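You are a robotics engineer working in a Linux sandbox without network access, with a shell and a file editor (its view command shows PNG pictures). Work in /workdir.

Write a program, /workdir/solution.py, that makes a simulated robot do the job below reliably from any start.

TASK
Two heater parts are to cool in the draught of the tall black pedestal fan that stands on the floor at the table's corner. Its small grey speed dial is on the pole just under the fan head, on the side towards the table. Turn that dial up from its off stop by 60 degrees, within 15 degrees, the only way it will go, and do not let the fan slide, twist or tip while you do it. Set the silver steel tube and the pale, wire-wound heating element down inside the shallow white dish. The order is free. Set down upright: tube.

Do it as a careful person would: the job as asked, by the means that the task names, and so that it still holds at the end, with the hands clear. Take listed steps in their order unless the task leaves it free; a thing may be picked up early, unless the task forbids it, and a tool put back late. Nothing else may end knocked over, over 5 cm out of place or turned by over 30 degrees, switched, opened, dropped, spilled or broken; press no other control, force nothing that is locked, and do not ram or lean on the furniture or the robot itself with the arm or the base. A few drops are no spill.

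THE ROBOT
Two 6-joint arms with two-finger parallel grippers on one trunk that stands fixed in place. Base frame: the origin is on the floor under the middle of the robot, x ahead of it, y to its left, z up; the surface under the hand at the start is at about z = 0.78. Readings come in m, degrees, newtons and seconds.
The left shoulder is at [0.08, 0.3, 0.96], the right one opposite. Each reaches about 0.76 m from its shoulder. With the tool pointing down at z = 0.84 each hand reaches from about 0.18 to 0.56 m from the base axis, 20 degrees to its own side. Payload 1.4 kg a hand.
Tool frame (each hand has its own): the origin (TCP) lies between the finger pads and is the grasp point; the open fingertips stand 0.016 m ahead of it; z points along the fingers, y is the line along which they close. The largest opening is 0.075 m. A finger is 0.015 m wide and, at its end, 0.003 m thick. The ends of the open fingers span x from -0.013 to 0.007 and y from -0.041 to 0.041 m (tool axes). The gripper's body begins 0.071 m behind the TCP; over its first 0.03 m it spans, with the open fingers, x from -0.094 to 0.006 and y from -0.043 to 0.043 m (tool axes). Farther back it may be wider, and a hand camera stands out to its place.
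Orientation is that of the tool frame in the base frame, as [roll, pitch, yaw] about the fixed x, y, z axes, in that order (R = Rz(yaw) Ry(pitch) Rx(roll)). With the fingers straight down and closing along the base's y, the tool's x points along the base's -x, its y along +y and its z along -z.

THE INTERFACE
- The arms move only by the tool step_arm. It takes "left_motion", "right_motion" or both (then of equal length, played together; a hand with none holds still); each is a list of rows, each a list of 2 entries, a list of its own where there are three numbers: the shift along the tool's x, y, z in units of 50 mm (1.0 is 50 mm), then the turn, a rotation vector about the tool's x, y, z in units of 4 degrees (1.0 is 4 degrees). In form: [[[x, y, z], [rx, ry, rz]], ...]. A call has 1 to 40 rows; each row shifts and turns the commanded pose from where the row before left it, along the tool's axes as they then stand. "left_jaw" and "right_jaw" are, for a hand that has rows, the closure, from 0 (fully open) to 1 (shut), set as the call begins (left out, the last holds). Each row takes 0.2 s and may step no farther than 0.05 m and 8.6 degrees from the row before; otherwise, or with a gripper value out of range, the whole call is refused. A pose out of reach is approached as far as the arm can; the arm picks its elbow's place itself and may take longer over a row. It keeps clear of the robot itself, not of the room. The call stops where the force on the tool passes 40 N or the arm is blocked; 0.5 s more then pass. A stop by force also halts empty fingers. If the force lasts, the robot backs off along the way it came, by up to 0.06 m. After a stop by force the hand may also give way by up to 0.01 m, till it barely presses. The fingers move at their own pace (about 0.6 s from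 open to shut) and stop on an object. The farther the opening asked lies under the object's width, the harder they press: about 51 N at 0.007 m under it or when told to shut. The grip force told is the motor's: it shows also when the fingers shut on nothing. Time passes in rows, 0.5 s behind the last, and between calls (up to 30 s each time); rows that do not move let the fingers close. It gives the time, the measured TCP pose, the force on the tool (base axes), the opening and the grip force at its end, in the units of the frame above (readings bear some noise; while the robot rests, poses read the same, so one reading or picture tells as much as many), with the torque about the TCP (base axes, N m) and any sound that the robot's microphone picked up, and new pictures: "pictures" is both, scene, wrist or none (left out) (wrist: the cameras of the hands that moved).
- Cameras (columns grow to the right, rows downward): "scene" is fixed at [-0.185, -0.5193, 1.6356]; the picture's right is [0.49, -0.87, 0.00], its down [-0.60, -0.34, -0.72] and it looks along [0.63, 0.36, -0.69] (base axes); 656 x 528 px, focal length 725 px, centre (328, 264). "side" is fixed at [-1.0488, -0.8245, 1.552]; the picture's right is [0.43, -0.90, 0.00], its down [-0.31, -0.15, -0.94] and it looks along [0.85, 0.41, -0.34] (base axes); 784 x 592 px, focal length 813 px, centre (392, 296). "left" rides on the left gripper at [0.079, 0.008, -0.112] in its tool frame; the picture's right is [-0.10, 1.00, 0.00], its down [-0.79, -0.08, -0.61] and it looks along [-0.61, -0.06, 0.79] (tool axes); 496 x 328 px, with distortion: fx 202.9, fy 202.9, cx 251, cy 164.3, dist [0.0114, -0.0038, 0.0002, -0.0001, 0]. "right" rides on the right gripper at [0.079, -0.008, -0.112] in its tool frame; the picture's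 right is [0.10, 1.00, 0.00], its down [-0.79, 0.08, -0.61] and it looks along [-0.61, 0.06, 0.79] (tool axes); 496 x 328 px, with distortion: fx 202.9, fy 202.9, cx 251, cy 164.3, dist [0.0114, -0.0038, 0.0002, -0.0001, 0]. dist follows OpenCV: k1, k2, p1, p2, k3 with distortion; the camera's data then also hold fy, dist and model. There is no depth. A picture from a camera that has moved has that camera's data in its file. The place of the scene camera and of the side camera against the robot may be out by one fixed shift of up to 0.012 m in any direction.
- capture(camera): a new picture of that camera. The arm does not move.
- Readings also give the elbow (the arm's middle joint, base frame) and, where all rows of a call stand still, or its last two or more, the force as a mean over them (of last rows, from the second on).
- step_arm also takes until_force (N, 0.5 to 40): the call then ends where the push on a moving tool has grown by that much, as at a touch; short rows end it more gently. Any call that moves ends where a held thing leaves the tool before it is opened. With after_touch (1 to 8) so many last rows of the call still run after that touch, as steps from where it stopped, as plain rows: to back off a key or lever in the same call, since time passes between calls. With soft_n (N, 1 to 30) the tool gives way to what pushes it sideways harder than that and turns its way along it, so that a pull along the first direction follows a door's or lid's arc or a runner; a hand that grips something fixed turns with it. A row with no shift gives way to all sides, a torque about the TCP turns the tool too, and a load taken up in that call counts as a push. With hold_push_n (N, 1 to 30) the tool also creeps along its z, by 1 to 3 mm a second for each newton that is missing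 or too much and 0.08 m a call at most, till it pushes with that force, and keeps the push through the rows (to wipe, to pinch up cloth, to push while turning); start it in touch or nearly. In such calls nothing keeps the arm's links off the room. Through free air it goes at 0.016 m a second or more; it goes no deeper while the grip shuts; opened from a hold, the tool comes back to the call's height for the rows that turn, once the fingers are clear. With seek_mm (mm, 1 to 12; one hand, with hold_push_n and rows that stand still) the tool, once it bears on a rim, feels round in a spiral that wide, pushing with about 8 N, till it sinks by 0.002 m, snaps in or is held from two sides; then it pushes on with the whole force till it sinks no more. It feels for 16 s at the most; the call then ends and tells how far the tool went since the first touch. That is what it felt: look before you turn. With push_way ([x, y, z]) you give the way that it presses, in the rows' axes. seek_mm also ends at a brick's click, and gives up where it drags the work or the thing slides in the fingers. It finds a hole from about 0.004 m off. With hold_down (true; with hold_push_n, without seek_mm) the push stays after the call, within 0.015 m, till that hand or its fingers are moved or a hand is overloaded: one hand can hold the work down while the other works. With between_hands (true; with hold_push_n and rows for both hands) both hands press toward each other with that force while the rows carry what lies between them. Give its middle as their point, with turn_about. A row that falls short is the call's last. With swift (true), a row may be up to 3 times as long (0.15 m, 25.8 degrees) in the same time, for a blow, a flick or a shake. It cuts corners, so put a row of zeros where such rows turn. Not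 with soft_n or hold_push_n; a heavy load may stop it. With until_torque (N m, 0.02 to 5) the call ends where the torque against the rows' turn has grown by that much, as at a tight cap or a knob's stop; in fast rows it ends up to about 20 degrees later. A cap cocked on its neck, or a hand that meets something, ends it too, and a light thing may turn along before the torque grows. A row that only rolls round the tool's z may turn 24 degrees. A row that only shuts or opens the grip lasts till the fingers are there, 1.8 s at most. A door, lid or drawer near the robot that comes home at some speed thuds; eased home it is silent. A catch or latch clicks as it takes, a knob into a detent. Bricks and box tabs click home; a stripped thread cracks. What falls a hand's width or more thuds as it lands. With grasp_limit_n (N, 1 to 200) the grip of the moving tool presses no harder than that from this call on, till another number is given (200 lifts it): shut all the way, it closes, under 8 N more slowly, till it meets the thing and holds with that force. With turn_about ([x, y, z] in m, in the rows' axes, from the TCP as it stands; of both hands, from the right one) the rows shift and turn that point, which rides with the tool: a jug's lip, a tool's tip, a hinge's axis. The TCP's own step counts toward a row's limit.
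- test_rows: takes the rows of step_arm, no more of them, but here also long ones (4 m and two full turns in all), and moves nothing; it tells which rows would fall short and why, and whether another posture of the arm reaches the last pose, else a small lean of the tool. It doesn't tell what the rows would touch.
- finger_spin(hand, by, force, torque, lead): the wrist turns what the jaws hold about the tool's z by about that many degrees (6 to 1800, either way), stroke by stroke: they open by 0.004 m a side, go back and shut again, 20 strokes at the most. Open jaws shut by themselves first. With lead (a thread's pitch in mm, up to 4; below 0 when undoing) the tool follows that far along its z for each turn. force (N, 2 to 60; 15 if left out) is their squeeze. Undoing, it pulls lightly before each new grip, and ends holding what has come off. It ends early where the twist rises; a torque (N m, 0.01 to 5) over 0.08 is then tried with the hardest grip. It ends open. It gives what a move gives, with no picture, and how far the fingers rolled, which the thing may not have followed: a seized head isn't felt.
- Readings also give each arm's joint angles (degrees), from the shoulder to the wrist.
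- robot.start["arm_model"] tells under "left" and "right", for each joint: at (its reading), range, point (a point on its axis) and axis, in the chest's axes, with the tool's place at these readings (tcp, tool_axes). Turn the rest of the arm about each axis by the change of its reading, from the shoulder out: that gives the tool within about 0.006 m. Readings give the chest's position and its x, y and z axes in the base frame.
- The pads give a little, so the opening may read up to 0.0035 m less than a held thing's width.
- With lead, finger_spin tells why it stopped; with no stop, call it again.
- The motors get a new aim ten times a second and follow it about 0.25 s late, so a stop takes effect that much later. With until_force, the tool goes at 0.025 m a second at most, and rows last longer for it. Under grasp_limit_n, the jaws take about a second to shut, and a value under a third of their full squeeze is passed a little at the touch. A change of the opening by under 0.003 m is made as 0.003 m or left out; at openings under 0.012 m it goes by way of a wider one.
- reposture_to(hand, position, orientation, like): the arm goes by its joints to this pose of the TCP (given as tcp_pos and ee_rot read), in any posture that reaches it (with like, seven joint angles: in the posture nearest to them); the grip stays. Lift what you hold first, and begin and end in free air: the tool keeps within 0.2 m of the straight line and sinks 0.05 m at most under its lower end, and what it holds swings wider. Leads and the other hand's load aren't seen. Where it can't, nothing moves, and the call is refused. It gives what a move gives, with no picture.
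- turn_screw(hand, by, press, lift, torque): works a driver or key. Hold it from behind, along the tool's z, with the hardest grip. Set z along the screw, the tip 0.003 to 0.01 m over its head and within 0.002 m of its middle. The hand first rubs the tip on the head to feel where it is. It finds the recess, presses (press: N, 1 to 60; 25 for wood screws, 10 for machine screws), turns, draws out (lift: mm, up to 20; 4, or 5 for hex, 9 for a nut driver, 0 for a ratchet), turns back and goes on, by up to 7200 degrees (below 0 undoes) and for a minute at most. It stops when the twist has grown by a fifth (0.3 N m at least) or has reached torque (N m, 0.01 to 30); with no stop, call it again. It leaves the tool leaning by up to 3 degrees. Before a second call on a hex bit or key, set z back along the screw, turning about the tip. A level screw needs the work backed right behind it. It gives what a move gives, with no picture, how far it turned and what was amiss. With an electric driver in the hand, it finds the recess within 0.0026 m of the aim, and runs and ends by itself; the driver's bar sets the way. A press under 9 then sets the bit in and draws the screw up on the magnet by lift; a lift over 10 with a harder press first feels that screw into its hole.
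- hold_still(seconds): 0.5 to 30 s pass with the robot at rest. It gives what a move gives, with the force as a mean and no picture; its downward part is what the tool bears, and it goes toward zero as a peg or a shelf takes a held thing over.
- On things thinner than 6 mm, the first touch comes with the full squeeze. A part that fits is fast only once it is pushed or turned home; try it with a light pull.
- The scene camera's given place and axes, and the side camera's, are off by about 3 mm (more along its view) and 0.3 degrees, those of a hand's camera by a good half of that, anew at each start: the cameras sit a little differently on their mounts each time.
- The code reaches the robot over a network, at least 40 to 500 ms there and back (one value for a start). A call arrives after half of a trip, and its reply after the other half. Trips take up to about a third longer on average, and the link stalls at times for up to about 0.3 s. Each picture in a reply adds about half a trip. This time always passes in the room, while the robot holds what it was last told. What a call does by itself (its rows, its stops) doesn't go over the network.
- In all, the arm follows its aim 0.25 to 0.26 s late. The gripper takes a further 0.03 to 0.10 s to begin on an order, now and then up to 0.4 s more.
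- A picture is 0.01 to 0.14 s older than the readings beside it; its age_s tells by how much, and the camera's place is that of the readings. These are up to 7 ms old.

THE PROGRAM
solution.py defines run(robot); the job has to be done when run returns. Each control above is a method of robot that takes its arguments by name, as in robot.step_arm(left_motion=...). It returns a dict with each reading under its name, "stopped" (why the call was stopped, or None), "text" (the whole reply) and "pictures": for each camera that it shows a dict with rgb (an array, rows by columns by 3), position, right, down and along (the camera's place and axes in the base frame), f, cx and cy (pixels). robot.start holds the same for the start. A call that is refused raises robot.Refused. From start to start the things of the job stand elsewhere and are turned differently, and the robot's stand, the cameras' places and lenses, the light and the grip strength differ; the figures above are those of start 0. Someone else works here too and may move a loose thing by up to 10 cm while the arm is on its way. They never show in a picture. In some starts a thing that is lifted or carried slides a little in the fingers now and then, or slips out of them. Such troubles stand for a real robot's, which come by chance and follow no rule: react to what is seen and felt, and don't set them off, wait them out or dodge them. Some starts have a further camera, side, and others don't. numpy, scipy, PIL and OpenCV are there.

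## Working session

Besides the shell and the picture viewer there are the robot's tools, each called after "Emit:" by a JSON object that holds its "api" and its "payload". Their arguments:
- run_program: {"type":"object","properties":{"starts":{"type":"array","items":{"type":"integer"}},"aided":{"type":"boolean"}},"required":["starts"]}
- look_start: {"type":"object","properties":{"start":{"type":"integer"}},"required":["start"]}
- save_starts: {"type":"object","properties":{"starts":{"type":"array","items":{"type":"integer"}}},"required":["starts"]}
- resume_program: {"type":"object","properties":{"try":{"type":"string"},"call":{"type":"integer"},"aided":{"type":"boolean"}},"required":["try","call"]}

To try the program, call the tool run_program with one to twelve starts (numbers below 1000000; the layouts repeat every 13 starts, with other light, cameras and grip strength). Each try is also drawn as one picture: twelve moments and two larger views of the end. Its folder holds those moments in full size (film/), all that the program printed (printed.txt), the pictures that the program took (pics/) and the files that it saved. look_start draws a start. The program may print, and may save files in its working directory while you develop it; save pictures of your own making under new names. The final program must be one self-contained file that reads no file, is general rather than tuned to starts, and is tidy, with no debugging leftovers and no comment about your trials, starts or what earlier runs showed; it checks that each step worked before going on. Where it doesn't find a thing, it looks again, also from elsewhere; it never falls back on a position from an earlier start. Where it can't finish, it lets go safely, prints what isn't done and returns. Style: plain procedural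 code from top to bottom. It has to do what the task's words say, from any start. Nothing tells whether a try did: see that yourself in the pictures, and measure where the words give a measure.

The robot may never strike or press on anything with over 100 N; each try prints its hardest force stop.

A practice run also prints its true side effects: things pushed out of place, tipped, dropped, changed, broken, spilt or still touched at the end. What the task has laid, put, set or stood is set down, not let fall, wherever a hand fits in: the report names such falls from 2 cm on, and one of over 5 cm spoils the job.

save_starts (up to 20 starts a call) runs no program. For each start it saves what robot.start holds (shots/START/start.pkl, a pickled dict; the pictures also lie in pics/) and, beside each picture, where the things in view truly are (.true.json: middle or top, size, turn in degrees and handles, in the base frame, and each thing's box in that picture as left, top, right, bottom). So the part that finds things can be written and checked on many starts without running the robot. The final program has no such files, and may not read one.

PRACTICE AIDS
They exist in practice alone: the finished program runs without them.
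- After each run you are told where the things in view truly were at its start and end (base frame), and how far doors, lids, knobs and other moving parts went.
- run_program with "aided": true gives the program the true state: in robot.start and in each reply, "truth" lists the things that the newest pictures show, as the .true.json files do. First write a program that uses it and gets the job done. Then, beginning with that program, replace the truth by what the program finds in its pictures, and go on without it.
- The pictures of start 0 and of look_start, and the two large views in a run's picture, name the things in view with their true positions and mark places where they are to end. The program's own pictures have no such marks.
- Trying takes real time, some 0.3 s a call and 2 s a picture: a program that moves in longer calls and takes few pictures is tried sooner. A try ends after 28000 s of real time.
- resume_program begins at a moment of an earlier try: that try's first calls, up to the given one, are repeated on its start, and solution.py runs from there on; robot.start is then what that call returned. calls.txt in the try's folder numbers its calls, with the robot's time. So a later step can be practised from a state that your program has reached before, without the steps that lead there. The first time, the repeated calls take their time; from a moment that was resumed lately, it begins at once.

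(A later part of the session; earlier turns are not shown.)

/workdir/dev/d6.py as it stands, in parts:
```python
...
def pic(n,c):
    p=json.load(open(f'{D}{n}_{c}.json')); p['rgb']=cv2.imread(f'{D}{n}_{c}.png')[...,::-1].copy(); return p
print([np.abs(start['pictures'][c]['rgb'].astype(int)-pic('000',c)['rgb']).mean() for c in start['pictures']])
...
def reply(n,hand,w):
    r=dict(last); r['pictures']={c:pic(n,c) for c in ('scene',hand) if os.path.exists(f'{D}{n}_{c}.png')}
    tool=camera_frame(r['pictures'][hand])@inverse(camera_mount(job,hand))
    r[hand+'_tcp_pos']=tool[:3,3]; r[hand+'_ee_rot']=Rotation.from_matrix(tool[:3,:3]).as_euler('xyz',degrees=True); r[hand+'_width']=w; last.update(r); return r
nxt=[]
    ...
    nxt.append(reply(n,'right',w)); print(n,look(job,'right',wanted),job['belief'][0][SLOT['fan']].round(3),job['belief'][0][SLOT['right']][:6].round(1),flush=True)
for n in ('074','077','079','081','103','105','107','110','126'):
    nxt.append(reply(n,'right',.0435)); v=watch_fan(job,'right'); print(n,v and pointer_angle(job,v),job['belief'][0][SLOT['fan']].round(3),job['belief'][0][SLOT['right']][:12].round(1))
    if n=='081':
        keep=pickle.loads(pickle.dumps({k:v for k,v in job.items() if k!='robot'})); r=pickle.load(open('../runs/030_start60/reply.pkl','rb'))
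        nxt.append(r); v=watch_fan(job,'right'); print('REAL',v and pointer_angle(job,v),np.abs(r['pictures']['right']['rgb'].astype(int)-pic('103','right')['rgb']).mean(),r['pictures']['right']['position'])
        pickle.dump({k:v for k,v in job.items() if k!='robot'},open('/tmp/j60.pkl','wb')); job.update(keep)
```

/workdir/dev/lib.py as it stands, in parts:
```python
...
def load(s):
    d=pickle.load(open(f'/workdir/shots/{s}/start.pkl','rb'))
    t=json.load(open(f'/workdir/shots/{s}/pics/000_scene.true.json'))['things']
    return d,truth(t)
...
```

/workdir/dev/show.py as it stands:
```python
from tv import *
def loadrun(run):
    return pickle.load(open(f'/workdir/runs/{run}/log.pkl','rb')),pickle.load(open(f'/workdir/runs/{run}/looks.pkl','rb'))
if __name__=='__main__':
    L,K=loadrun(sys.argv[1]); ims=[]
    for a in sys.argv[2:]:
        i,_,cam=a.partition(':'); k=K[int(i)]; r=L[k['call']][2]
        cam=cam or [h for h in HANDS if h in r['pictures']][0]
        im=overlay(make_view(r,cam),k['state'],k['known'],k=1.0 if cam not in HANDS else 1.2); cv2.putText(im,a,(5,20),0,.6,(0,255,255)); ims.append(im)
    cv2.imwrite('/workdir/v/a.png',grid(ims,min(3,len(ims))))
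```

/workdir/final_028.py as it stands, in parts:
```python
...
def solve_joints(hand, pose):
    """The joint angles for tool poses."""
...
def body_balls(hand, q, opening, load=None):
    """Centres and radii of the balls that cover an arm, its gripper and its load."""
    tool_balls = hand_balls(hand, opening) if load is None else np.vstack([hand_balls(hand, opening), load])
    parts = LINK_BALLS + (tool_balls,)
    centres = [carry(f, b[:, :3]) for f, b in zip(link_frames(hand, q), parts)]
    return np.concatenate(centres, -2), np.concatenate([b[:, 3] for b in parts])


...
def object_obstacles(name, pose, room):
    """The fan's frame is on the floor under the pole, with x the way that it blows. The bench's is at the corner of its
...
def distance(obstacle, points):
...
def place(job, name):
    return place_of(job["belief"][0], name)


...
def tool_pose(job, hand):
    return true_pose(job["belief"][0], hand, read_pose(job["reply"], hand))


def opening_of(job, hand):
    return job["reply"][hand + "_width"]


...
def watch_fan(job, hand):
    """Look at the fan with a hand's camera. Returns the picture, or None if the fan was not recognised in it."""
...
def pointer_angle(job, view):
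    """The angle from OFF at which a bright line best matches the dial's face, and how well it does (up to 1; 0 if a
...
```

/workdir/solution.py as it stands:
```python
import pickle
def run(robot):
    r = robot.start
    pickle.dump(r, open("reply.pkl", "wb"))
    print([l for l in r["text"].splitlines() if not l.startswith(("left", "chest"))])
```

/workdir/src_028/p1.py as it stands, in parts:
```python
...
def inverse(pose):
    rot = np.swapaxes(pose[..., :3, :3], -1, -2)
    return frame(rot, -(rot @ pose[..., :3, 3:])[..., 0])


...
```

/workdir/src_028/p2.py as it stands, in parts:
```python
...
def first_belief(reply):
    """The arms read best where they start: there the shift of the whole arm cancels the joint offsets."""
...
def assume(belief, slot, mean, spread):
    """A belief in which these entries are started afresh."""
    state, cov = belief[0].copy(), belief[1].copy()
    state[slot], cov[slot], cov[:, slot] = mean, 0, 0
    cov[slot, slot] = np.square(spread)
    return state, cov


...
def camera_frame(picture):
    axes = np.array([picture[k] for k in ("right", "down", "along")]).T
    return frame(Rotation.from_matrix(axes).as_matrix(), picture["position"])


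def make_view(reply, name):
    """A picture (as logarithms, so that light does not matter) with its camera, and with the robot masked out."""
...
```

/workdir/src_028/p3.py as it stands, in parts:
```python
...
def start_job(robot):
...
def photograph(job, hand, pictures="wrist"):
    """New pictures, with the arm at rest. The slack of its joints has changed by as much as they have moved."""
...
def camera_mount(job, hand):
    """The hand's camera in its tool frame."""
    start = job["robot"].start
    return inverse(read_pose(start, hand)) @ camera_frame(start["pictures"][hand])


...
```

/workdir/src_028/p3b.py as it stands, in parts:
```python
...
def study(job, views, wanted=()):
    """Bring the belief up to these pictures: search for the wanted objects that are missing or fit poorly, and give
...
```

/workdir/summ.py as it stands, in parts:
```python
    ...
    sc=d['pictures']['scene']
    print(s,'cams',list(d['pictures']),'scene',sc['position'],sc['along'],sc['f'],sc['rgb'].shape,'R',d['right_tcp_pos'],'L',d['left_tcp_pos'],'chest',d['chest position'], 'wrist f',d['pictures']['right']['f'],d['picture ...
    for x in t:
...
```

Emit:
{"api": "resume_program", "payload": {"try": "028_start60", "call": 97, "aided": true}}

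```text
start 60: the program ran to its end; ended at 260 s after 0 calls; force stops 0; side effects: fan second speed is still touched; picture: runs/033_start60/film.png
truly, at the start (base frame, m): second line fan speed dial middle [0.673, 0.16, 0.955], turned to 0.0 degrees (shut 0.0, open 180.0); returned heating element middle [0.357, -0.251, 0.795], turned -175.0 degrees; counting dish top [0.61, -0.414, 0.784], turned 179.0 degrees; sample heater tube middle [0.386, -0.435, 0.827], turned -140.0 degrees; counting dish middle [0.61, -0.414, 0.797], turned 179.0 degrees
truly, at the end (base frame, m): second line fan speed dial middle [0.673, 0.16, 0.955], turned to 66.2 degrees (shut 0.0, open 180.0); returned heating element middle [0.587, -0.414, 0.799], turned 129.0 degrees; counting dish top [0.61, -0.414, 0.784], turned 179.0 degrees; sample heater tube middle [0.659, -0.392, 0.831], turned -50.0 degrees; second line fan head middle [0.741, 0.042, 1.167], turned to 0.9 degrees (shut -12.0, open 16.0); second line fan rotor middle [0.751, 0.026, 1.167], turned to 232045.7 degrees (shut 0.0, open 360.0)
truly, parts that move: second line fan speed dial turns from 0 (shut) to 180 (open) degrees: 0 at the start, 0 to 66.9 on the way, 66.2 at the end; second line fan head turns from -12 (shut) to 16 (open) degrees: 0.8 at the start, 0.8 to 0.9 on the way, 0.9 at the end; second line fan rotor turns from 0 (shut) to 360 (open) degrees: 190301 at the start, 190301 to 232046 on the way, 232046 at the end
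['t: 260.1', 'right_tcp_pos: [0.6814, 0.1523, 0.9585]', 'right_ee_rot: [82.9, -5.1, 108.8]', 'right_contact_force: [1.0, 0.2, 1.2]', 'right_mean force: [1.13, 0.81, 0.51]', 'right_ft_torque: [-0.03, -0.01, 0.06]', 'right_width: 0.0269', 'right_finger_force: 28.0', 'right_joint angles: [36.9, 83.1, 0.0, 36.1, -36.7, 108.6, 92.7]', 'right_elbow: [0.2861, -0.131, 0.9918]', "right joints allow a turn about the tool's z of: [20.0, -90.0]"]
```

```bash
cd /workdir; cp final_028.py solution.py; cd dev; python - <<'E'
s=open('d6.py').read()
s=s[:s.index("    if n=='081':")]+"""    if n=='081':
        keep={k:v for k,v in job.items() if k!='robot'}; r=reply('103','right',.0437); pickle.dump((keep,r,start),open('/tmp/j60.pkl','wb')); break
"""
open('d6.py','w').write(s)
E
python d6.py | tail -1; cat > d7.py <<'E'
from show import *
main.debug=lambda *a,**k: None
keep,r,start=pickle.load(open('/tmp/j60.pkl','rb'))
class R: pass
R.start=start
def send(job,hand,*a,**k): job['reply']=r
main.send=send
rng=np.random.default_rng(0); out=[]
for i in range(80):
    job=pickle.loads(pickle.dumps(keep)); job['robot']=R; b=job['belief']
    job['belief']=(b[0]+[.1,.5,1,2][i%4]*np.linalg.cholesky(b[1])@rng.normal(size=len(b[0])),b[1])
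    v=watch_fan(job,'right'); a,s=pointer_angle(job,v) if v else (None,0); out.append((int(a),round(float(s),2)))
print(out)
job=pickle.loads(pickle.dumps(keep)); job['robot']=R
for run in ('030','031','032','033'):
    job['reply']=pickle.load(open(f'../runs/{run}_start60/reply.pkl','rb')); q=solve_joints('right',tool_pose(job,'right')); c,rad=body_balls('right',q,opening_of(job,'right'))
    print(run,[(o[0],round(float((distance(o,c)-rad).min()),4),int(np.argmin(distance(o,c)-rad))) for o in object_obstacles('fan',place(job,'fan'),0)])
E
python d7.py
```

```text
081 (np.int64(16), np.float64(0.3509596919960006)) [  0.653   0.2   -60.58    0.      0.061  -0.013] [ 0.3 -0.1  0.2 -0.4  1.5 -1.9  0.   0.1  0.1  0.4  0.1 -0. ]
[(56, 0.96), (57, 0.95), (56, 0.96), (56, 0.95), (56, 0.96), (56, 0.96), (54, 0.97), (56, 0.95), (56, 0.96), (56, 0.96), (56, 0.96), (55, 0.97), (56, 0.96), (57, 0.96), (56, 0.96), (54, 0.96), (56, 0.96), (56, 0.96), (55, 0.96), (55, 0.94), (56, 0.96), (55, 0.96), (56, 0.96), (57, 0.95), (56, 0.96), (55, 0.96), (56, 0.96), (58, 0.95), (56, 0.96), (55, 0.96), (56, 0.96), (55, 0.96), (56, 0.96), (57, 0.95), (57, 0.95), (57, 0.95), (56, 0.96), (56, 0.96), (56, 0.95), (59, 0.95), (56, 0.96), (56, 0.96), (56, 0.96), (55, 0.96), (56, 0.96), (56, 0.96), (55, 0.96), (56, 0.96), (56, 0.96), (56, 0.96), (56, 0.96), (58, 0.95), (56, 0.96), (56, 0.96), (57, 0.95), (59, 0.95), (56, 0.96), (55, 0.96), (56, 0.96), (54, 0.97), (56, 0.96), (57, 0.95), (55, 0.96), (58, 0.94), (56, 0.96), (57, 0.95), (56, 0.96), (57, 0.95), (56, 0.96), (56, 0.96), (55, 0.96), (58, 0.95), (56, 0.96), (56, 0.96), (55, 0.96), (56, 0.96), (56, 0.96), (55, 0.96), (55, 0.96), (58, 0.95)]
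030 [('rod', 0.0392, 59), ('block', 0.0188, 59), ('rod', 0.0792, 37), ('cage', 0.0044, 21)]
031 [('rod', 0.0258, 33), ('block', 0.0082, 35), ('rod', 0.1257, 56), ('cage', 0.0026, 51)]
032 [('rod', 0.0245, 55), ('block', 0.0067, 57), ('rod', 0.0989, 13), ('cage', -0.0005, 51)]
033 [('rod', 0.0245, 33), ('block', 0.0067, 35), ('rod', 0.1263, 44), ('cage', 0.004, 51)]
```

```bash
cd /workdir/dev; cat > d8.py <<'E'
from show import *
import os
for run in ('029_start60','029_start58'):
    L,K=loadrun(run); idx=[i for i,x in enumerate(L) if x[2]['pictures']]
    nums=sorted({int(f[:3]) for f in os.listdir(f'../runs/{run}/pics')})
    print(list(zip(idx,nums)))
E
python d8.py; head -5 ../runs/028_start60/calls.txt; sed -n '/^def read_dial/,/^def stroke_dial/p;/^def turn_dial/,/^# ---/p' ../final_028.py; cat ../runs/028_start60/pics/{103,126}_right.json
```

```text
[(0, 0), (2, 3), (4, 6), (7, 10), (9, 13), (13, 19), (15, 22), (23, 31), (27, 36), (30, 40), (32, 42), (36, 47), (38, 49), (47, 59), (52, 65), (56, 70), (58, 73), (60, 75), (62, 77), (79, 97), (83, 103)]
[(0, 0), (2, 3), (4, 6), (7, 11), (10, 14), (14, 20), (16, 23), (25, 34), (30, 40), (33, 44), (35, 46), (39, 51), (41, 53), (50, 63), (55, 69), (58, 73), (60, 75), (62, 78), (64, 80), (85, 105), (89, 110)]
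1 12.5 s step_arm
2 13.3 s step_arm
3 45.7 s step_arm
4 46.5 s step_arm
5 54.7 s step_arm
def read_dial(job, hand, side):
    """The dial's angle as its pointer shows it, or None."""
    for _ in range(6):
        view = watch_fan(job, hand) if go_to_dial_view(job, hand, side, 0.015) else None
        if view is not None:
            angle, sureness = pointer_angle(job, view)
            if sureness > 0.55:
                return angle
    return None


def stroke_dial(job, hand, side, middle, degrees):
def turn_dial(job):
    """Returns what is amiss, or None."""
    worth, hand, side, _ = choose_dial_grip(job)
    if worth < -0.02:
        return "no hand reaches the dial"
    set_jaws(job, hand, DIAL_OPENING, 1)
    if not any(go_to_dial_view(job, hand, side, 0.035) and watch_fan(job, hand) for _ in range(4)):
        return "the dial was not found"
    angle = 0
    for _ in range(5):
        clicks = job["clicks"]
        made = stroke_dial(job, hand, side, choose_dial_grip(job)[3], DIAL_TURN - angle)
        seen, in_detent = read_dial(job, hand, side), job["clicks"] > clicks
        if seen is None and not in_detent:
            return "the dial's pointer could not be read"
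        angle = angle + made if seen is None else seen
        if abs(angle - DIAL_TURN) < (20 if in_detent else 7):
            return None
    return f"the dial stands at about {angle:.0f} degrees"


# ---------------------------------------------------------------- choosing the grips and the spots
{"position": [0.6397, 0.0161, 0.9074], "right": [-0.2465, 0.7048, -0.6652], "down": [-0.968, -0.1464, 0.2037], "along": [0.0461, 0.6942, 0.7183], "f": 202.9, "cx": 251.0, "cy": 164.3, "fy": 202.9, "dist": [0.0114, -0.0038, 0.0002, -0.0001, 0], "model": "radial", "age_s": 0.024}{"position": [0.6235, 0.0104, 0.9186], "right": [-0.2192, 0.6662, -0.7127], "down": [-0.95, 0.0204, 0.3114], "along": [0.2221, 0.7454, 0.6285], "f": 202.9, "cx": 251.0, "cy": 164.3, "fy": 202.9, "dist": [0.0114, -0.0038, 0.0002, -0.0001, 0], "model": "radial", "age_s": 0.043}
```

```bash
cd /workdir/dev; python - <<'E'
s=open('d6.py').read()
s=s[:s.index("for n in ('074'")]+"""pickle.dump(({k:v for k,v in job.items() if k!='robot'},{n:reply(n,'right',.0437) for n in ('074','077','079','081','103')},start),open('/tmp/j60b.pkl','wb'))
"""
open('d6.py','w').write(s)
E
python d6.py | tail -1; cat > d7.py <<'E'
from show import *
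main.debug=lambda *a,**k: None
keep,RR,start=pickle.load(open('/tmp/j60b.pkl','rb'))
class R: pass
R.start=start; nxt=[]
def send(job,hand,*a,**k): job['reply']=nxt.pop()
main.send=send
rng=np.random.default_rng(0); out=[]
for i in range(40):
    job=pickle.loads(pickle.dumps(keep)); job['robot']=R; b=job['belief']
    job['belief']=(b[0]+[.1,.5,1,2][i%4]*np.linalg.cholesky(b[1])@rng.normal(size=len(b[0])),b[1])
    for n,r in RR.items(): nxt.append(r); v=watch_fan(job,'right')
    a,s=pointer_angle(job,v) if v else (None,0); out.append((int(a),round(float(s),2)))
print(out)
for run in ('029_start60','029_start58','021_start34','021_start40','021_start33'):
    L,K=loadrun(run); k=K[-2]; job=dict(k['before']); job['robot']=R; job['belief']=(K[-1]['state'],0); o=[]
    for i in range(k['call']+1,K[-1]['call']):
        job['reply']=L[i][2]; q=solve_joints('right',tool_pose(job,'right')); c,rad=body_balls('right',q,opening_of(job,'right'))
        d=distance(object_obstacles('fan',place(job,'fan'),0)[3],c)-rad; o.append('%d%s'%(round(1000*d.min()),'*'*bool(L[i][2]['pictures'])))
    print(run,' '.join(o))
E
python d7.py
```

```text
069 ['bench', 'fan', 'dish', 'element', 'tube'] [  0.652   0.2   -60.575   0.      0.065  -0.011] [ 0.3 -0.   0.  -0.3  1.5 -1.9]
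[(56, 0.96), (57, 0.95), (56, 0.96), (55, 0.96), (56, 0.96), (56, 0.96), (55, 0.97), (56, 0.96), (56, 0.96), (56, 0.96), (57, 0.96), (55, 0.97), (56, 0.96), (57, 0.95), (56, 0.96), (54, 0.95), (56, 0.96), (56, 0.95), (55, 0.97), (55, 0.94), (56, 0.96), (55, 0.97), (56, 0.96), (58, 0.95), (56, 0.96), (56, 0.96), (57, 0.95), (61, 0.94), (56, 0.96), (55, 0.96), (57, 0.95), (54, 0.96), (56, 0.96), (57, 0.95), (58, 0.95), (57, 0.95), (56, 0.96), (56, 0.96), (56, 0.96), (59, 0.94)]
029_start60 57 207 38 38* 41 40* 19 19* 10 10* 11 6 4 12 13 5 2 13 10 10 11 12 6 4 12 14 14* 20 131 109
029_start58 90 39 39* 27 26* 11 11* 13 13* 10 10 13 13 6 4 11 10 10 12 6 4 11 9 12 13 5 3 8 17 17* 35 57 47
021_start34 140 37 36* 43 43* 18 18* 9 9* 10 4 2 9 9 9 10 11 4 2 8 11 12 4 1 11 20 20* 36 128 102
021_start40 108 122 33 33* 32 32* 11 11* 9 9* 10 3 1 9 9 10 3 1 9 11 2 0 8 17 17* 42 72 68
021_start33 149 149 149* 149 149* 149 149* 149 149* 149 149 149 149 149 149 149 149 149 149 149 149 149 149 149 149 149* 149 149 102
```

```bash
cd /workdir/dev; cat > d9.py <<'E'
from show import *
import json
L,K=loadrun('029_start60')
class R: pass
R.start=L[0][2]; job=start_job(R); mount=camera_mount(job,'right')
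for i,(n,k,r) in enumerate(L):
    if 180<r['t']<235: print(i,r['t'],k.get('right_jaw'),r['right_tcp_pos'],r['right_ee_rot'],r['right_width'],'PIC'*bool(r['pictures']))
for n in ('074','077','079','081','103','105','107','110','126'):
    p=json.load(open(f'../runs/028_start60/pics/{n}_right.json')); tool=camera_frame(p)@inverse(mount); print(n,tool[:3,3].round(4),Rotation.from_matrix(tool[:3,:3]).as_euler('xyz',degrees=True).round(1))
E
python d9.py
```

```text
55 180.5 None [0.605, 0.1201, 0.9728] [-82.2, 54.3, -37.8] 0.0437 
56 181.2 None [0.6051, 0.1199, 0.9728] [-82.2, 54.4, -37.8] 0.0437 PIC
57 187.2 None [0.6111, 0.1108, 0.9436] [80.0, -4.8, 103.9] 0.0437 
58 188.0 None [0.611, 0.111, 0.9438] [80.0, -4.8, 104.0] 0.0437 PIC
59 190.5 None [0.6483, 0.1355, 0.9511] [80.0, -4.9, 104.3] 0.0437 
60 191.2 None [0.6483, 0.1355, 0.9512] [80.0, -5.0, 104.3] 0.0437 PIC
61 193.5 None [0.6785, 0.1502, 0.9586] [80.0, -4.8, 104.2] 0.0437 
62 194.3 None [0.6787, 0.1503, 0.9592] [80.0, -4.8, 104.2] 0.0437 PIC
63 197.1 1.0 [0.6794, 0.1503, 0.9581] [80.3, -4.5, 104.4] 0.0273 
64 200.3 None [0.6787, 0.152, 0.9589] [99.9, 0.8, 104.0] 0.0273 
65 201.7 0.41333333333333333 [0.6789, 0.1519, 0.9598] [99.8, 0.6, 104.0] 0.0444 
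66 204.4 None [0.6771, 0.1506, 0.9595] [79.1, -5.7, 104.3] 0.0444 
67 207.0 1.0 [0.6771, 0.1496, 0.9581] [79.0, -5.6, 104.2] 0.0273 
68 210.2 None [0.6785, 0.1493, 0.9595] [100.3, 1.0, 103.3] 0.0273 
69 211.5 0.41333333333333333 [0.6791, 0.1495, 0.9629] [100.2, 0.7, 103.4] 0.0441 
70 214.1 None [0.6766, 0.1527, 0.956] [79.6, -5.1, 104.9] 0.0441 
71 215.2 None [0.6795, 0.15, 0.9531] [80.7, -4.6, 104.1] 0.0441 
72 216.4 None [0.6774, 0.1514, 0.9674] [79.0, -5.2, 104.7] 0.0444 
73 217.8 None [0.6785, 0.1512, 0.956] [79.8, -4.8, 104.4] 0.0441 
74 220.3 1.0 [0.6785, 0.1502, 0.9579] [79.3, -5.2, 104.4] 0.0276 
75 223.6 None [0.6773, 0.1519, 0.9596] [100.3, 0.5, 103.9] 0.0276 
76 225.0 0.41333333333333333 [0.6776, 0.1515, 0.9592] [100.3, 0.5, 103.9] 0.0434 
77 227.6 None [0.6096, 0.1134, 0.968] [100.6, 0.8, 103.7] 0.0434 
78 234.9 None [0.6434, 0.1123, 1.013] [-52.7, 43.2, -21.3] 0.0434 
074 [0.618 0.102 0.976] [-80.1  46.3 -39.4]
077 [0.618 0.11  0.942] [ 79.7  -4.8 109.6]
079 [0.652 0.136 0.952] [ 79.6  -4.9 109.5]
081 [0.682 0.153 0.957] [ 79.5  -4.6 109.4]
103 [0.652 0.113 1.005] [-53.9  41.6 -18.8]
105 [0.613 0.109 0.951] [ 83.   -3.4 109.8]
107 [0.651 0.136 0.959] [ 82.8  -4.4 109.4]
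110 [0.681 0.154 0.959] [ 83.1  -3.8 109.2]
126 [0.66  0.113 1.003] [-65.   44.3 -34.7]
```

```bash
cd /workdir/dev; cat > d10.py <<'E'
from show import *
import json,os
LOG=[]; main.debug=lambda *a,**k: LOG.append(a)
L,K=loadrun('029_start60'); start=dict(L[0][2]); D='../runs/028_start60/pics/'
def pic(n,c):
    p=json.load(open(f'{D}{n}_{c}.json')); p['rgb']=cv2.imread(f'{D}{n}_{c}.png')[...,::-1].copy(); return p
class R: pass
R.start=start; nxt=[]
def send(job,hand,*a,**k): job['reply']=nxt.pop()
main.send=send
print(L[2][2]['left_tcp_pos'],L[2][2]['left_ee_rot'],L[2][2]['pictures']['left']['position'],pic('003','left')['position'])
for k in K[:3]: print('029',k['state'][SLOT['fan']].round(3))
job0=start_job(R); views0=[make_view(start,n) for n in start['pictures']]; study(job0,views0,OBJECTS[:2]); print('rough',job0['belief'][0][SLOT['fan']].round(3))
for trial in range(int(sys.argv[1])):
    rng=np.random.default_rng(trial); job=dict(job0); job['looked']=dict(job0['looked']); last=dict(start); LOG.clear()
    def reply(n,hand,w):
        r=dict(last); r['pictures']={c:pic(n,c) for c in ('scene',hand) if os.path.exists(f'{D}{n}_{c}.png')}
        tool=camera_frame(r['pictures'][hand])@inverse(camera_mount(job,hand))
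        r[hand+'_tcp_pos']=tool[:3,3]+1e-4*rng.normal(size=3); r[hand+'_ee_rot']=Rotation.from_matrix(tool[:3,:3]).as_euler('xyz',degrees=True)+.04*rng.normal(size=3); r[hand+'_width']=w; last.update(r); return r
    nxt.append(reply('003','left',.0749)); views=views0+photograph(job,'left'); rough=job['belief']
    job['belief'],job['known']=first_belief(start),[]
    for name in OBJECTS[:2]: job['belief']=assume(job['belief'],SLOT[name],rough[0][SLOT[name]],FRESH[name])
    study(job,views,OBJECTS)
    print(trial,job['belief'][0][SLOT['fan']].round(3),np.sqrt(np.diag(job['belief'][1]))[SLOT['fan']][:3].round(4),[a[3:] for a in LOG if a[:2]==('find','fan')],LOG[-1][1]['fan'],flush=True)
E
python d10.py 8
```

```text
[0.3698, 0.3354, 1.1432] [-175.6, 50.0, -179.8] [0.235 0.35  1.154] [0.234, 0.3492, 1.1531]
029 [  0.656   0.205 -59.89   -0.      0.031  -0.016]
029 [  0.654   0.2   -60.697   0.      0.045  -0.014]
029 [  0.654   0.2   -60.696   0.      0.045  -0.016]
rough [  0.656   0.205 -59.89   -0.      0.031  -0.016]
0 [  0.652   0.2   -60.687  -0.      0.071  -0.008] [0.003 0.002 0.269] [(188, array([356., 521.]), [187, 171, 171, 125, 182, 186, 169, 188])] [388.0, 521.0]
1 [  0.653   0.2   -60.906  -0.      0.064  -0.021] [0.003 0.002 0.259] [(217, array([386., 513.]), [182, 160, 206, 151, 163, 191, 154, 217])] [387.0, 520.0]
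2 [  0.653   0.2   -60.779   0.      0.053  -0.016] [0.003 0.002 0.268] [(213, array([383., 530.]), [187, 185, 186, 139, 167, 213, 167, 199])] [387.0, 520.0]
3 [  0.653   0.2   -60.923  -0.      0.065  -0.021] [0.003 0.002 0.249] [(217, array([386., 510.]), [187, 158, 160, 153, 182, 185, 169, 217])] [386.0, 519.0]
4 [  0.653   0.2   -60.626  -0.      0.04   -0.012] [0.003 0.002 0.255] [(207, array([384., 519.]), [188, 175, 207, 124, 174, 185, 183, 180])] [388.0, 523.0]
5 [  0.653   0.2   -60.919  -0.      0.066  -0.021] [0.003 0.002 0.248] [(217, array([386., 512.]), [187, 180, 206, 154, 177, 191, 165, 217])] [388.0, 520.0]
6 [  0.653   0.2   -60.945  -0.      0.066  -0.021] [0.003 0.002 0.246] [(217, array([386., 512.]), [178, 188, 206, 150, 182, 191, 165, 217])] [387.0, 519.0]
7 [  0.653   0.2   -60.71   -0.      0.04   -0.013] [0.003 0.002 0.27 ] [(208, array([386., 523.]), [187, 160, 208, 156, 182, 191, 167, 190])] [385.0, 518.0]
```

```bash
cd /workdir/dev; python - <<'E'
s=open('d10.py').read()
s=s.replace("main.send=send\n","""main.send=send
align0=main.align; AL=[]
def align_(b,v,n,k,h=()):
    r=align0(b,v,n,k,h)
    if 'fan' in n: AL.append((len(n),round(float(r[0][0][SLOT['fan']][2]),1),int(r[1])))
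    return r
main.align=align_
""").replace("LOG.clear()","LOG.clear(); AL.clear()").replace("[a[3:] for a in LOG if a[:2]==('find','fan')]","AL").replace("range(int(sys.argv[1]))","range(int(sys.argv[1]),int(sys.argv[2]))")
open('d10.py','w').write(s)
E
(python d10.py 0 8 > /tmp/a.txt &) ; python d10.py 8 16 > /tmp/b.txt; sleep 15; cat /tmp/a.txt /tmp/b.txt | cut -c1-400
```

```text
[0.3698, 0.3354, 1.1432] [-175.6, 50.0, -179.8] [0.235 0.35  1.154] [0.234, 0.3492, 1.1531]
029 [  0.656   0.205 -59.89   -0.      0.031  -0.016]
029 [  0.654   0.2   -60.697   0.      0.045  -0.014]
029 [  0.654   0.2   -60.696   0.      0.045  -0.016]
rough [  0.656   0.205 -59.89   -0.      0.031  -0.016]
0 [  0.652   0.2   -60.687  -0.      0.071  -0.008] [0.003 0.002 0.269] [(1, -77.4, 187), (1, -78.6, 171), (1, -81.9, 170), (1, -106.2, 124), (1, -82.6, 182), (1, -58.0, 185), (1, -39.8, 168), (1, -59.8, 187), (2, -60.1, 354), (3, -60.3, 450), (4, -60.6, 562), (5, -60.7, 645)] [388.0, 521.0]
1 [  0.653   0.2   -60.906  -0.      0.064  -0.021] [0.003 0.002 0.259] [(1, -78.4, 181), (1, -81.3, 160), (1, -60.2, 205), (1, -91.8, 151), (1, -95.8, 163), (1, -57.9, 191), (1, -58.7, 154), (1, -60.6, 216), (2, -60.7, 357), (3, -60.7, 455), (4, -60.8, 573), (5, -60.9, 643)] [387.0, 520.0]
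2 [  0.653   0.2   -60.779   0.      0.053  -0.016] [0.003 0.002 0.268] [(1, -78.4, 186), (1, -74.2, 184), (1, -56.3, 186), (1, -93.3, 138), (1, -91.0, 166), (1, -59.2, 213), (1, -53.0, 167), (1, -60.4, 198), (2, -59.9, 353), (3, -60.3, 450), (4, -60.8, 562), (5, -60.8, 645)] [387.0, 520.0]
3 [  0.653   0.2   -60.923  -0.      0.065  -0.021] [0.003 0.002 0.249] [(1, -77.4, 187), (1, -80.7, 157), (1, -82.1, 159), (1, -101.1, 153), (1, -82.6, 181), (1, -58.1, 185), (1, -39.8, 168), (1, -60.6, 216), (2, -60.7, 357), (3, -60.7, 458), (4, -60.9, 572), (5, -60.9, 642)] [386.0, 519.0]
4 [  0.653   0.2   -60.626  -0.      0.04   -0.012] [0.003 0.002 0.255] [(1, -77.4, 187), (1, -78.7, 175), (1, -59.9, 206), (1, -107.5, 123), (1, -82.7, 174), (1, -58.1, 184), (1, -54.2, 183), (1, -59.9, 179), (2, -60.2, 359), (3, -60.4, 451), (4, -60.4, 569), (5, -60.6, 646)] [388.0, 523.0]
5 [  0.653   0.2   -60.919  -0.      0.066  -0.021] [0.003 0.002 0.248] [(1, -77.5, 187), (1, -78.1, 179), (1, -60.2, 206), (1, -100.9, 153), (1, -92.1, 176), (1, -57.9, 191), (1, -53.9, 165), (1, -60.6, 216), (2, -60.7, 357), (3, -60.7, 455), (4, -60.9, 572), (5, -60.9, 645)] [388.0, 520.0]
6 [  0.653   0.2   -60.945  -0.      0.066  -0.021] [0.003 0.002 0.246] [(1, -78.6, 178), (1, -78.3, 187), (1, -59.9, 205), (1, -99.9, 149), (1, -82.6, 181), (1, -57.9, 190), (1, -55.5, 164), (1, -60.6, 216), (2, -60.7, 357), (3, -60.7, 458), (4, -60.9, 573), (5, -60.9, 644)] [387.0, 519.0]
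7 [  0.653   0.2   -60.71   -0.      0.04   -0.013] [0.003 0.002 0.27 ] [(1, -77.4, 187), (1, -81.3, 160), (1, -60.2, 207), (1, -91.1, 156), (1, -82.6, 181), (1, -57.9, 190), (1, -39.8, 167), (1, -58.9, 190), (2, -60.6, 361), (3, -60.7, 454), (4, -60.7, 573), (5, -60.7, 643)] [385.0, 518.0]
[0.3698, 0.3354, 1.1432] [-175.6, 50.0, -179.8] [0.235 0.35  1.154] [0.234, 0.3492, 1.1531]
029 [  0.656   0.205 -59.89   -0.      0.031  -0.016]
029 [  0.654   0.2   -60.697   0.      0.045  -0.014]
029 [  0.654   0.2   -60.696   0.      0.045  -0.016]
rough [  0.656   0.205 -59.89   -0.      0.031  -0.016]
8 [  0.653   0.2   -60.911  -0.      0.065  -0.021] [0.003 0.002 0.249] [(1, -78.2, 171), (1, -78.1, 179), (1, -80.4, 172), (1, -95.8, 138), (1, -96.7, 164), (1, -60.2, 210), (1, -59.7, 196), (1, -60.6, 217), (2, -60.7, 357), (3, -60.7, 455), (4, -60.8, 572), (5, -60.9, 644)] [387.0, 518.0]
9 [  0.653   0.2   -60.948  -0.      0.066  -0.021] [0.003 0.002 0.246] [(1, -77.5, 186), (1, -78.1, 178), (1, -60.2, 206), (1, -100.9, 152), (1, -82.6, 181), (1, -60.1, 212), (1, -39.7, 167), (1, -60.6, 216), (2, -60.7, 357), (3, -60.7, 457), (4, -60.9, 572), (5, -60.9, 645)] [388.0, 519.0]
10 [  0.653   0.2   -60.624  -0.      0.039  -0.012] [0.003 0.002 0.262] [(1, -77.4, 187), (1, -78.2, 182), (1, -60.1, 206), (1, -98.8, 170), (1, -91.1, 162), (1, -59.6, 197), (1, -43.8, 161), (1, -60.6, 204), (2, -60.3, 360), (3, -60.5, 453), (4, -60.6, 571), (5, -60.6, 644)] [386.0, 520.0]
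11 [  0.653   0.2   -60.893  -0.      0.05   -0.015] [0.003 0.002 0.248] [(1, -78.4, 174), (1, -82.2, 164), (1, -60.1, 212), (1, -96.4, 150), (1, -83.6, 171), (1, -58.8, 204), (1, -59.8, 194), (1, -60.7, 211), (2, -60.5, 352), (3, -60.6, 455), (4, -60.8, 572), (5, -60.9, 643)] [387.0, 520.0]
12 [  0.653   0.2   -60.644  -0.      0.048  -0.015] [0.003 0.002 0.261] [(1, -78.4, 182), (1, -81.7, 162), (1, -60.0, 209), (1, -106.7, 118), (1, -89.3, 175), (1, -56.9, 172), (1, -55.4, 165), (1, -60.4, 199), (2, -60.3, 353), (3, -60.4, 455), (4, -60.6, 570), (5, -60.6, 643)] [387.0, 523.0]
13 [  0.653   0.2   -60.945  -0.      0.068  -0.02 ] [0.003 0.002 0.246] [(1, -78.3, 172), (1, -81.1, 165), (1, -81.9, 160), (1, -101.4, 148), (1, -95.4, 166), (1, -57.3, 182), (1, -40.2, 143), (1, -60.4, 212), (2, -60.6, 361), (3, -60.6, 456), (4, -60.9, 573), (5, -60.9, 643)] [387.0, 519.0]
14 [  0.653   0.2   -60.758   0.      0.064  -0.027] [0.003 0.002 0.272] [(1, -77.5, 187), (1, -78.8, 175), (1, -59.2, 183), (1, -95.5, 168), (1, -82.6, 182), (1, -61.5, 185), (1, -39.8, 167), (1, -60.2, 214), (2, -60.4, 355), (3, -60.6, 449), (4, -60.8, 564), (5, -60.8, 644)] [386.0, 518.0]
15 [  0.653   0.2   -60.62   -0.      0.038  -0.01 ] [0.003 0.002 0.26 ] [(1, -77.1, 165), (1, -81.7, 162), (1, -59.9, 204), (1, -101.0, 153), (1, -92.0, 172), (1, -58.0, 185), (1, -59.7, 187), (1, -58.9, 187), (2, -60.2, 358), (3, -60.4, 451), (4, -60.5, 571), (5, -60.6, 643)] [386.0, 521.0]
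```

```bash
cd /workdir; ls; ls src dev; cmp solution.py final_028.py && echo same; wc -l src/*.py solution.py; cat src/p4*.py
```

```text
dev
final_022.py
final_028.py
mont.py
pics
runs
shots
solution.py
src
src_011
src_012
src_016
src_017
src_020
src_022
src_024
src_026
src_028
start0
summ.py
v
zoom.py
dev:
__pycache__
a1.py
a10.py
a11.py
a2.py
a3.py
a4.py
a5.py
a6.py
a7.py
a8.py
a9.py
build.py
bundle.pkl
bundle.py
bundle2.pkl
bundle3.pkl
bundle3.py
bundle4.pkl
bundle4.py
c1.py
c2.py
c3.py
c4.py
c5.py
c5a.txt
c5b.txt
c6.py
c7.py
c7a.txt
c7b.txt
c8.py
core.py
d1.py
d10.py
d2.py
d3.py
d4.py
d5.py
d6.py
d7.py
d8.py
d9.py
dialplan.py
e1.py
e2.py
e3.py
e4.py
e5.py
e6.py
e7.py
e8.py
ed.py
edit.py
el1.py
el2.pkl
el2.py
el3.py
err_002_start0.pkl
err_004_start0.pkl
errstudy.py
ex.py
f1.py
f2.py
fc.py
fe1.py
final.py
fs.py
ft.py
fv.py
g1.py
g2.py
g3.py
g5.py
g6.py
g7.py
harness.py
k1.py
l1.py
l2.py
l3.py
l4.py
l5.py
lag.py
lc.py
ld.py
ld2.py
le.py
lib.py
lk.py
lr.py
lr2.py
ls1.py
ls2.py
lt.py
lv.py
lv2.py
ly1.py
ly2.py
ly3.py
ly4.py
lying.pkl
m1.py
m2.py
m3.py
main.py
mv.py
pp.py
pt1.py
pt2.py
pt3.py
pt4.py
ptr.pkl
ptr2.pkl
pv.py
run10.sh
s1.py
s2.py
scan.py
show.py
solution_drop.py
solution_lying.py
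solution_res46.py
solution_topple.py
solution_wrap.py
st1.py
t1.py
t10.py
t11.py
t12.py
t2.py
t3.py
t4.py
t5.py
t6.py
t7.py
t8.py
t9.py
tr.py
tv.py
v1.py
v2.py
v3.py
v4.py
vis.py
z1.py
z2.py
z3.py

src:
p1.py
p2.py
p3.py
p3b.py
p4.py
p5.py
p6.py
p9.py
same
   305 src/p1.py
   502 src/p2.py
   200 src/p3.py
   244 src/p3b.py
   121 src/p4.py
   128 src/p5.py
   205 src/p6.py
     8 src/p9.py
  1696 solution.py
  3409 total
# ---------------------------------------------------------------- the dial
# The cage leaves no room in front of the dial, so the hand takes it by the rim from the side and swings round its axis.

DIAL_TURN, DIAL_STROKE, DIAL_OPENING = 60, 22, 0.044


def dial_grip(job, side, swing, back=0.0):
    """The tool at the dial's rim, swung the way that turns it up; side 1 is the side of the OFF mark."""
    level = frame(turn(Z, -17 * side) @ np.array([-X, side * Z, side * Y]).T, [DIAL_OUT + 0.002, -side * (back + 0.001), 0])
    return place(job, "fan") @ frame(turn(X, -np.asarray(swing)), DIAL_Z * Z) @ level


def choose_dial_grip(job):
    """The hand, the side and the middle angle of the stroke that has the most room."""
    options, swings = [], np.arange(-25, 26, 2.5)
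    for hand in HANDS:
        for side in (1, -1):
            poses = np.array([dial_grip(job, side, swings, back) for back in (0, 0.04, 0.08)])
            free, q = leeway(job, hand, poses, DIAL_OPENING)
            worth = (free + 0.0002 * np.minimum(joint_margin(q), 20)).min(0) - 0.003 * np.abs(q[0, :, 4]) / 45
            options += [(worth[i - 4:i + 5].min(), hand, side, swings[i]) for i in range(4, len(swings) - 4)]
    return max(options)


def watch_fan(job, hand):
    """Look at the fan with a hand's camera. Returns the picture, or None if the fan was not recognised in it."""
    views = photograph(job, hand)
    belief, _, tally = align(job["belief"], views, ["fan"], job["known"])
    found, visible = tally["fan"]
    debug("fan", tally["fan"].round(), belief[0][SLOT["fan"]], belief[0][SLOT[hand]][:12].round(1))
    if found < max(12, 0.4 * visible):
        return None
    job["belief"] = belief
    return views[0]


def go_to_dial_view(job, hand, side, room):
    """Bring the camera to where it sees the face of the dial."""
    fan, knob = place(job, "fan"), np.array([DIAL_OUT, 0, DIAL_Z])
    offsets = job["rng"].uniform([0.02, 0.05, -0.12], [0.13, 0.24, 0.14], (12000, 3)) * [1, -side, 1]
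    merits = np.log(offsets[:, 0] / (offsets ** 2).sum(1)) + 3 * offsets[:, 2]
    posture = solve_joints(hand, dial_grip(job, side, 0, 0.05))
    return go_to_view(job, hand, carry(fan, knob[None]), carry(fan, knob + offsets), merits, room, posture, 13)


def pointer_angle(job, view):
    """The angle from OFF at which a bright line best matches the dial's face, and how well it does (up to 1; 0 if a
    finger is in the way). Smooth shading is taken out of both, as the face is glossy."""
    eye, face = eyes_of(job["belief"][0], view, "fan"), DIAL_OUT + DIAL_HALF + 0.0011
    disc = project(view, eye, facing(lathe(*[(r, face) for r in np.linspace(0.002, 0.0075, 12)]), DIAL_Z))
    angles, line = np.arange(-15, 196), beads([face, -0.002, 0], [face, -0.0105, 0], 12)
    lines = project(view, eye, carry(frame(turn(X, -angles), DIAL_Z * Z), line))
    patterns = np.exp(-((disc - lines[:, :, None]) ** 2).sum(-1) / 2).sum(1)
    u, v = (disc - disc.mean(0)).T
    shading = np.linalg.qr(np.transpose([u ** i * v ** j for i in range(5) for j in range(5 - i)]))[0]
    seen, patterns = (unit(a - a @ shading @ shading.T) for a in (sample(view["image"], disc).mean(-1), patterns))
    return angles[np.argmax(patterns @ seen)], (patterns @ seen).max() * sample(view["free"], disc).min()


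def read_dial(job, hand, side):
    """The dial's angle as its pointer shows it, or None."""
    for _ in range(6):
        view = watch_fan(job, hand) if go_to_dial_view(job, hand, side, 0.015) else None
        if view is not None:
            angle, sureness = pointer_angle(job, view)
            debug("pointer", angle, sureness)
            if sureness > 0.55:
                return angle
    return None


def stroke_dial(job, hand, side, middle, degrees):
    """Turn the dial by this much in short strokes. Returns how much of it the hand has made with a good grip."""
    count = int(np.ceil(abs(1.04 * degrees) / DIAL_STROKE))
    swings = middle + np.linspace(-0.52, 0.52, 9) * degrees / count
    if not travel(job, hand, dial_grip(job, side, swings[0], 0.08), 0.01):
        return 0
    for back in (0.035, 0):
        if watch_fan(job, hand) is None or glide(job, hand, dial_grip(job, side, swings[0], back), 0.04):
            glide(job, hand, dial_grip(job, side, swings[0], 0.08))
            return 0
    watch_fan(job, hand)
    made, swing = 0, swings[0]
    for _ in range(count):
        if swing != swings[0] and follow(job, hand, dial_grip(job, side, swings[::-1][1:]), 0.04):
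            break
        swing = swings[0]
        settle(job, hand, dial_grip(job, side, swing))
        set_jaws(job, hand, 0, 6, grasp_limit_n=30)
        debug("shut", job=job, hand=hand, goal=dial_grip(job, side, swing))
        held = abs(opening_of(job, hand) - 2 * DIAL_RADIUS) < 0.005
        if held:
            held, swing = not follow(job, hand, dial_grip(job, side, swings[1:]), 0.03), swings[-1]
        debug("swung", job=job, hand=hand, goal=dial_grip(job, side, swing))
        set_jaws(job, hand, DIAL_OPENING)
        if not held:
            break
        made += degrees / count
    glide(job, hand, dial_grip(job, side, swing, 0.08), 0.05)
    return made


def turn_dial(job):
    """Returns what is amiss, or None."""
    worth, hand, side, _ = choose_dial_grip(job)
    if worth < -0.02:
        return "no hand reaches the dial"
    set_jaws(job, hand, DIAL_OPENING, 1)
    if not any(go_to_dial_view(job, hand, side, 0.035) and watch_fan(job, hand) for _ in range(4)):
        return "the dial was not found"
    angle = 0
    for _ in range(5):
        clicks = job["clicks"]
        made = stroke_dial(job, hand, side, choose_dial_grip(job)[3], DIAL_TURN - angle)
        seen, in_detent = read_dial(job, hand, side), job["clicks"] > clicks
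        if seen is None and not in_detent:
            return "the dial's pointer could not be read"
        angle = angle + made if seen is None else seen
        if abs(angle - DIAL_TURN) < (20 if in_detent else 7):
            return None
    return f"the dial stands at about {angle:.0f} degrees"
```

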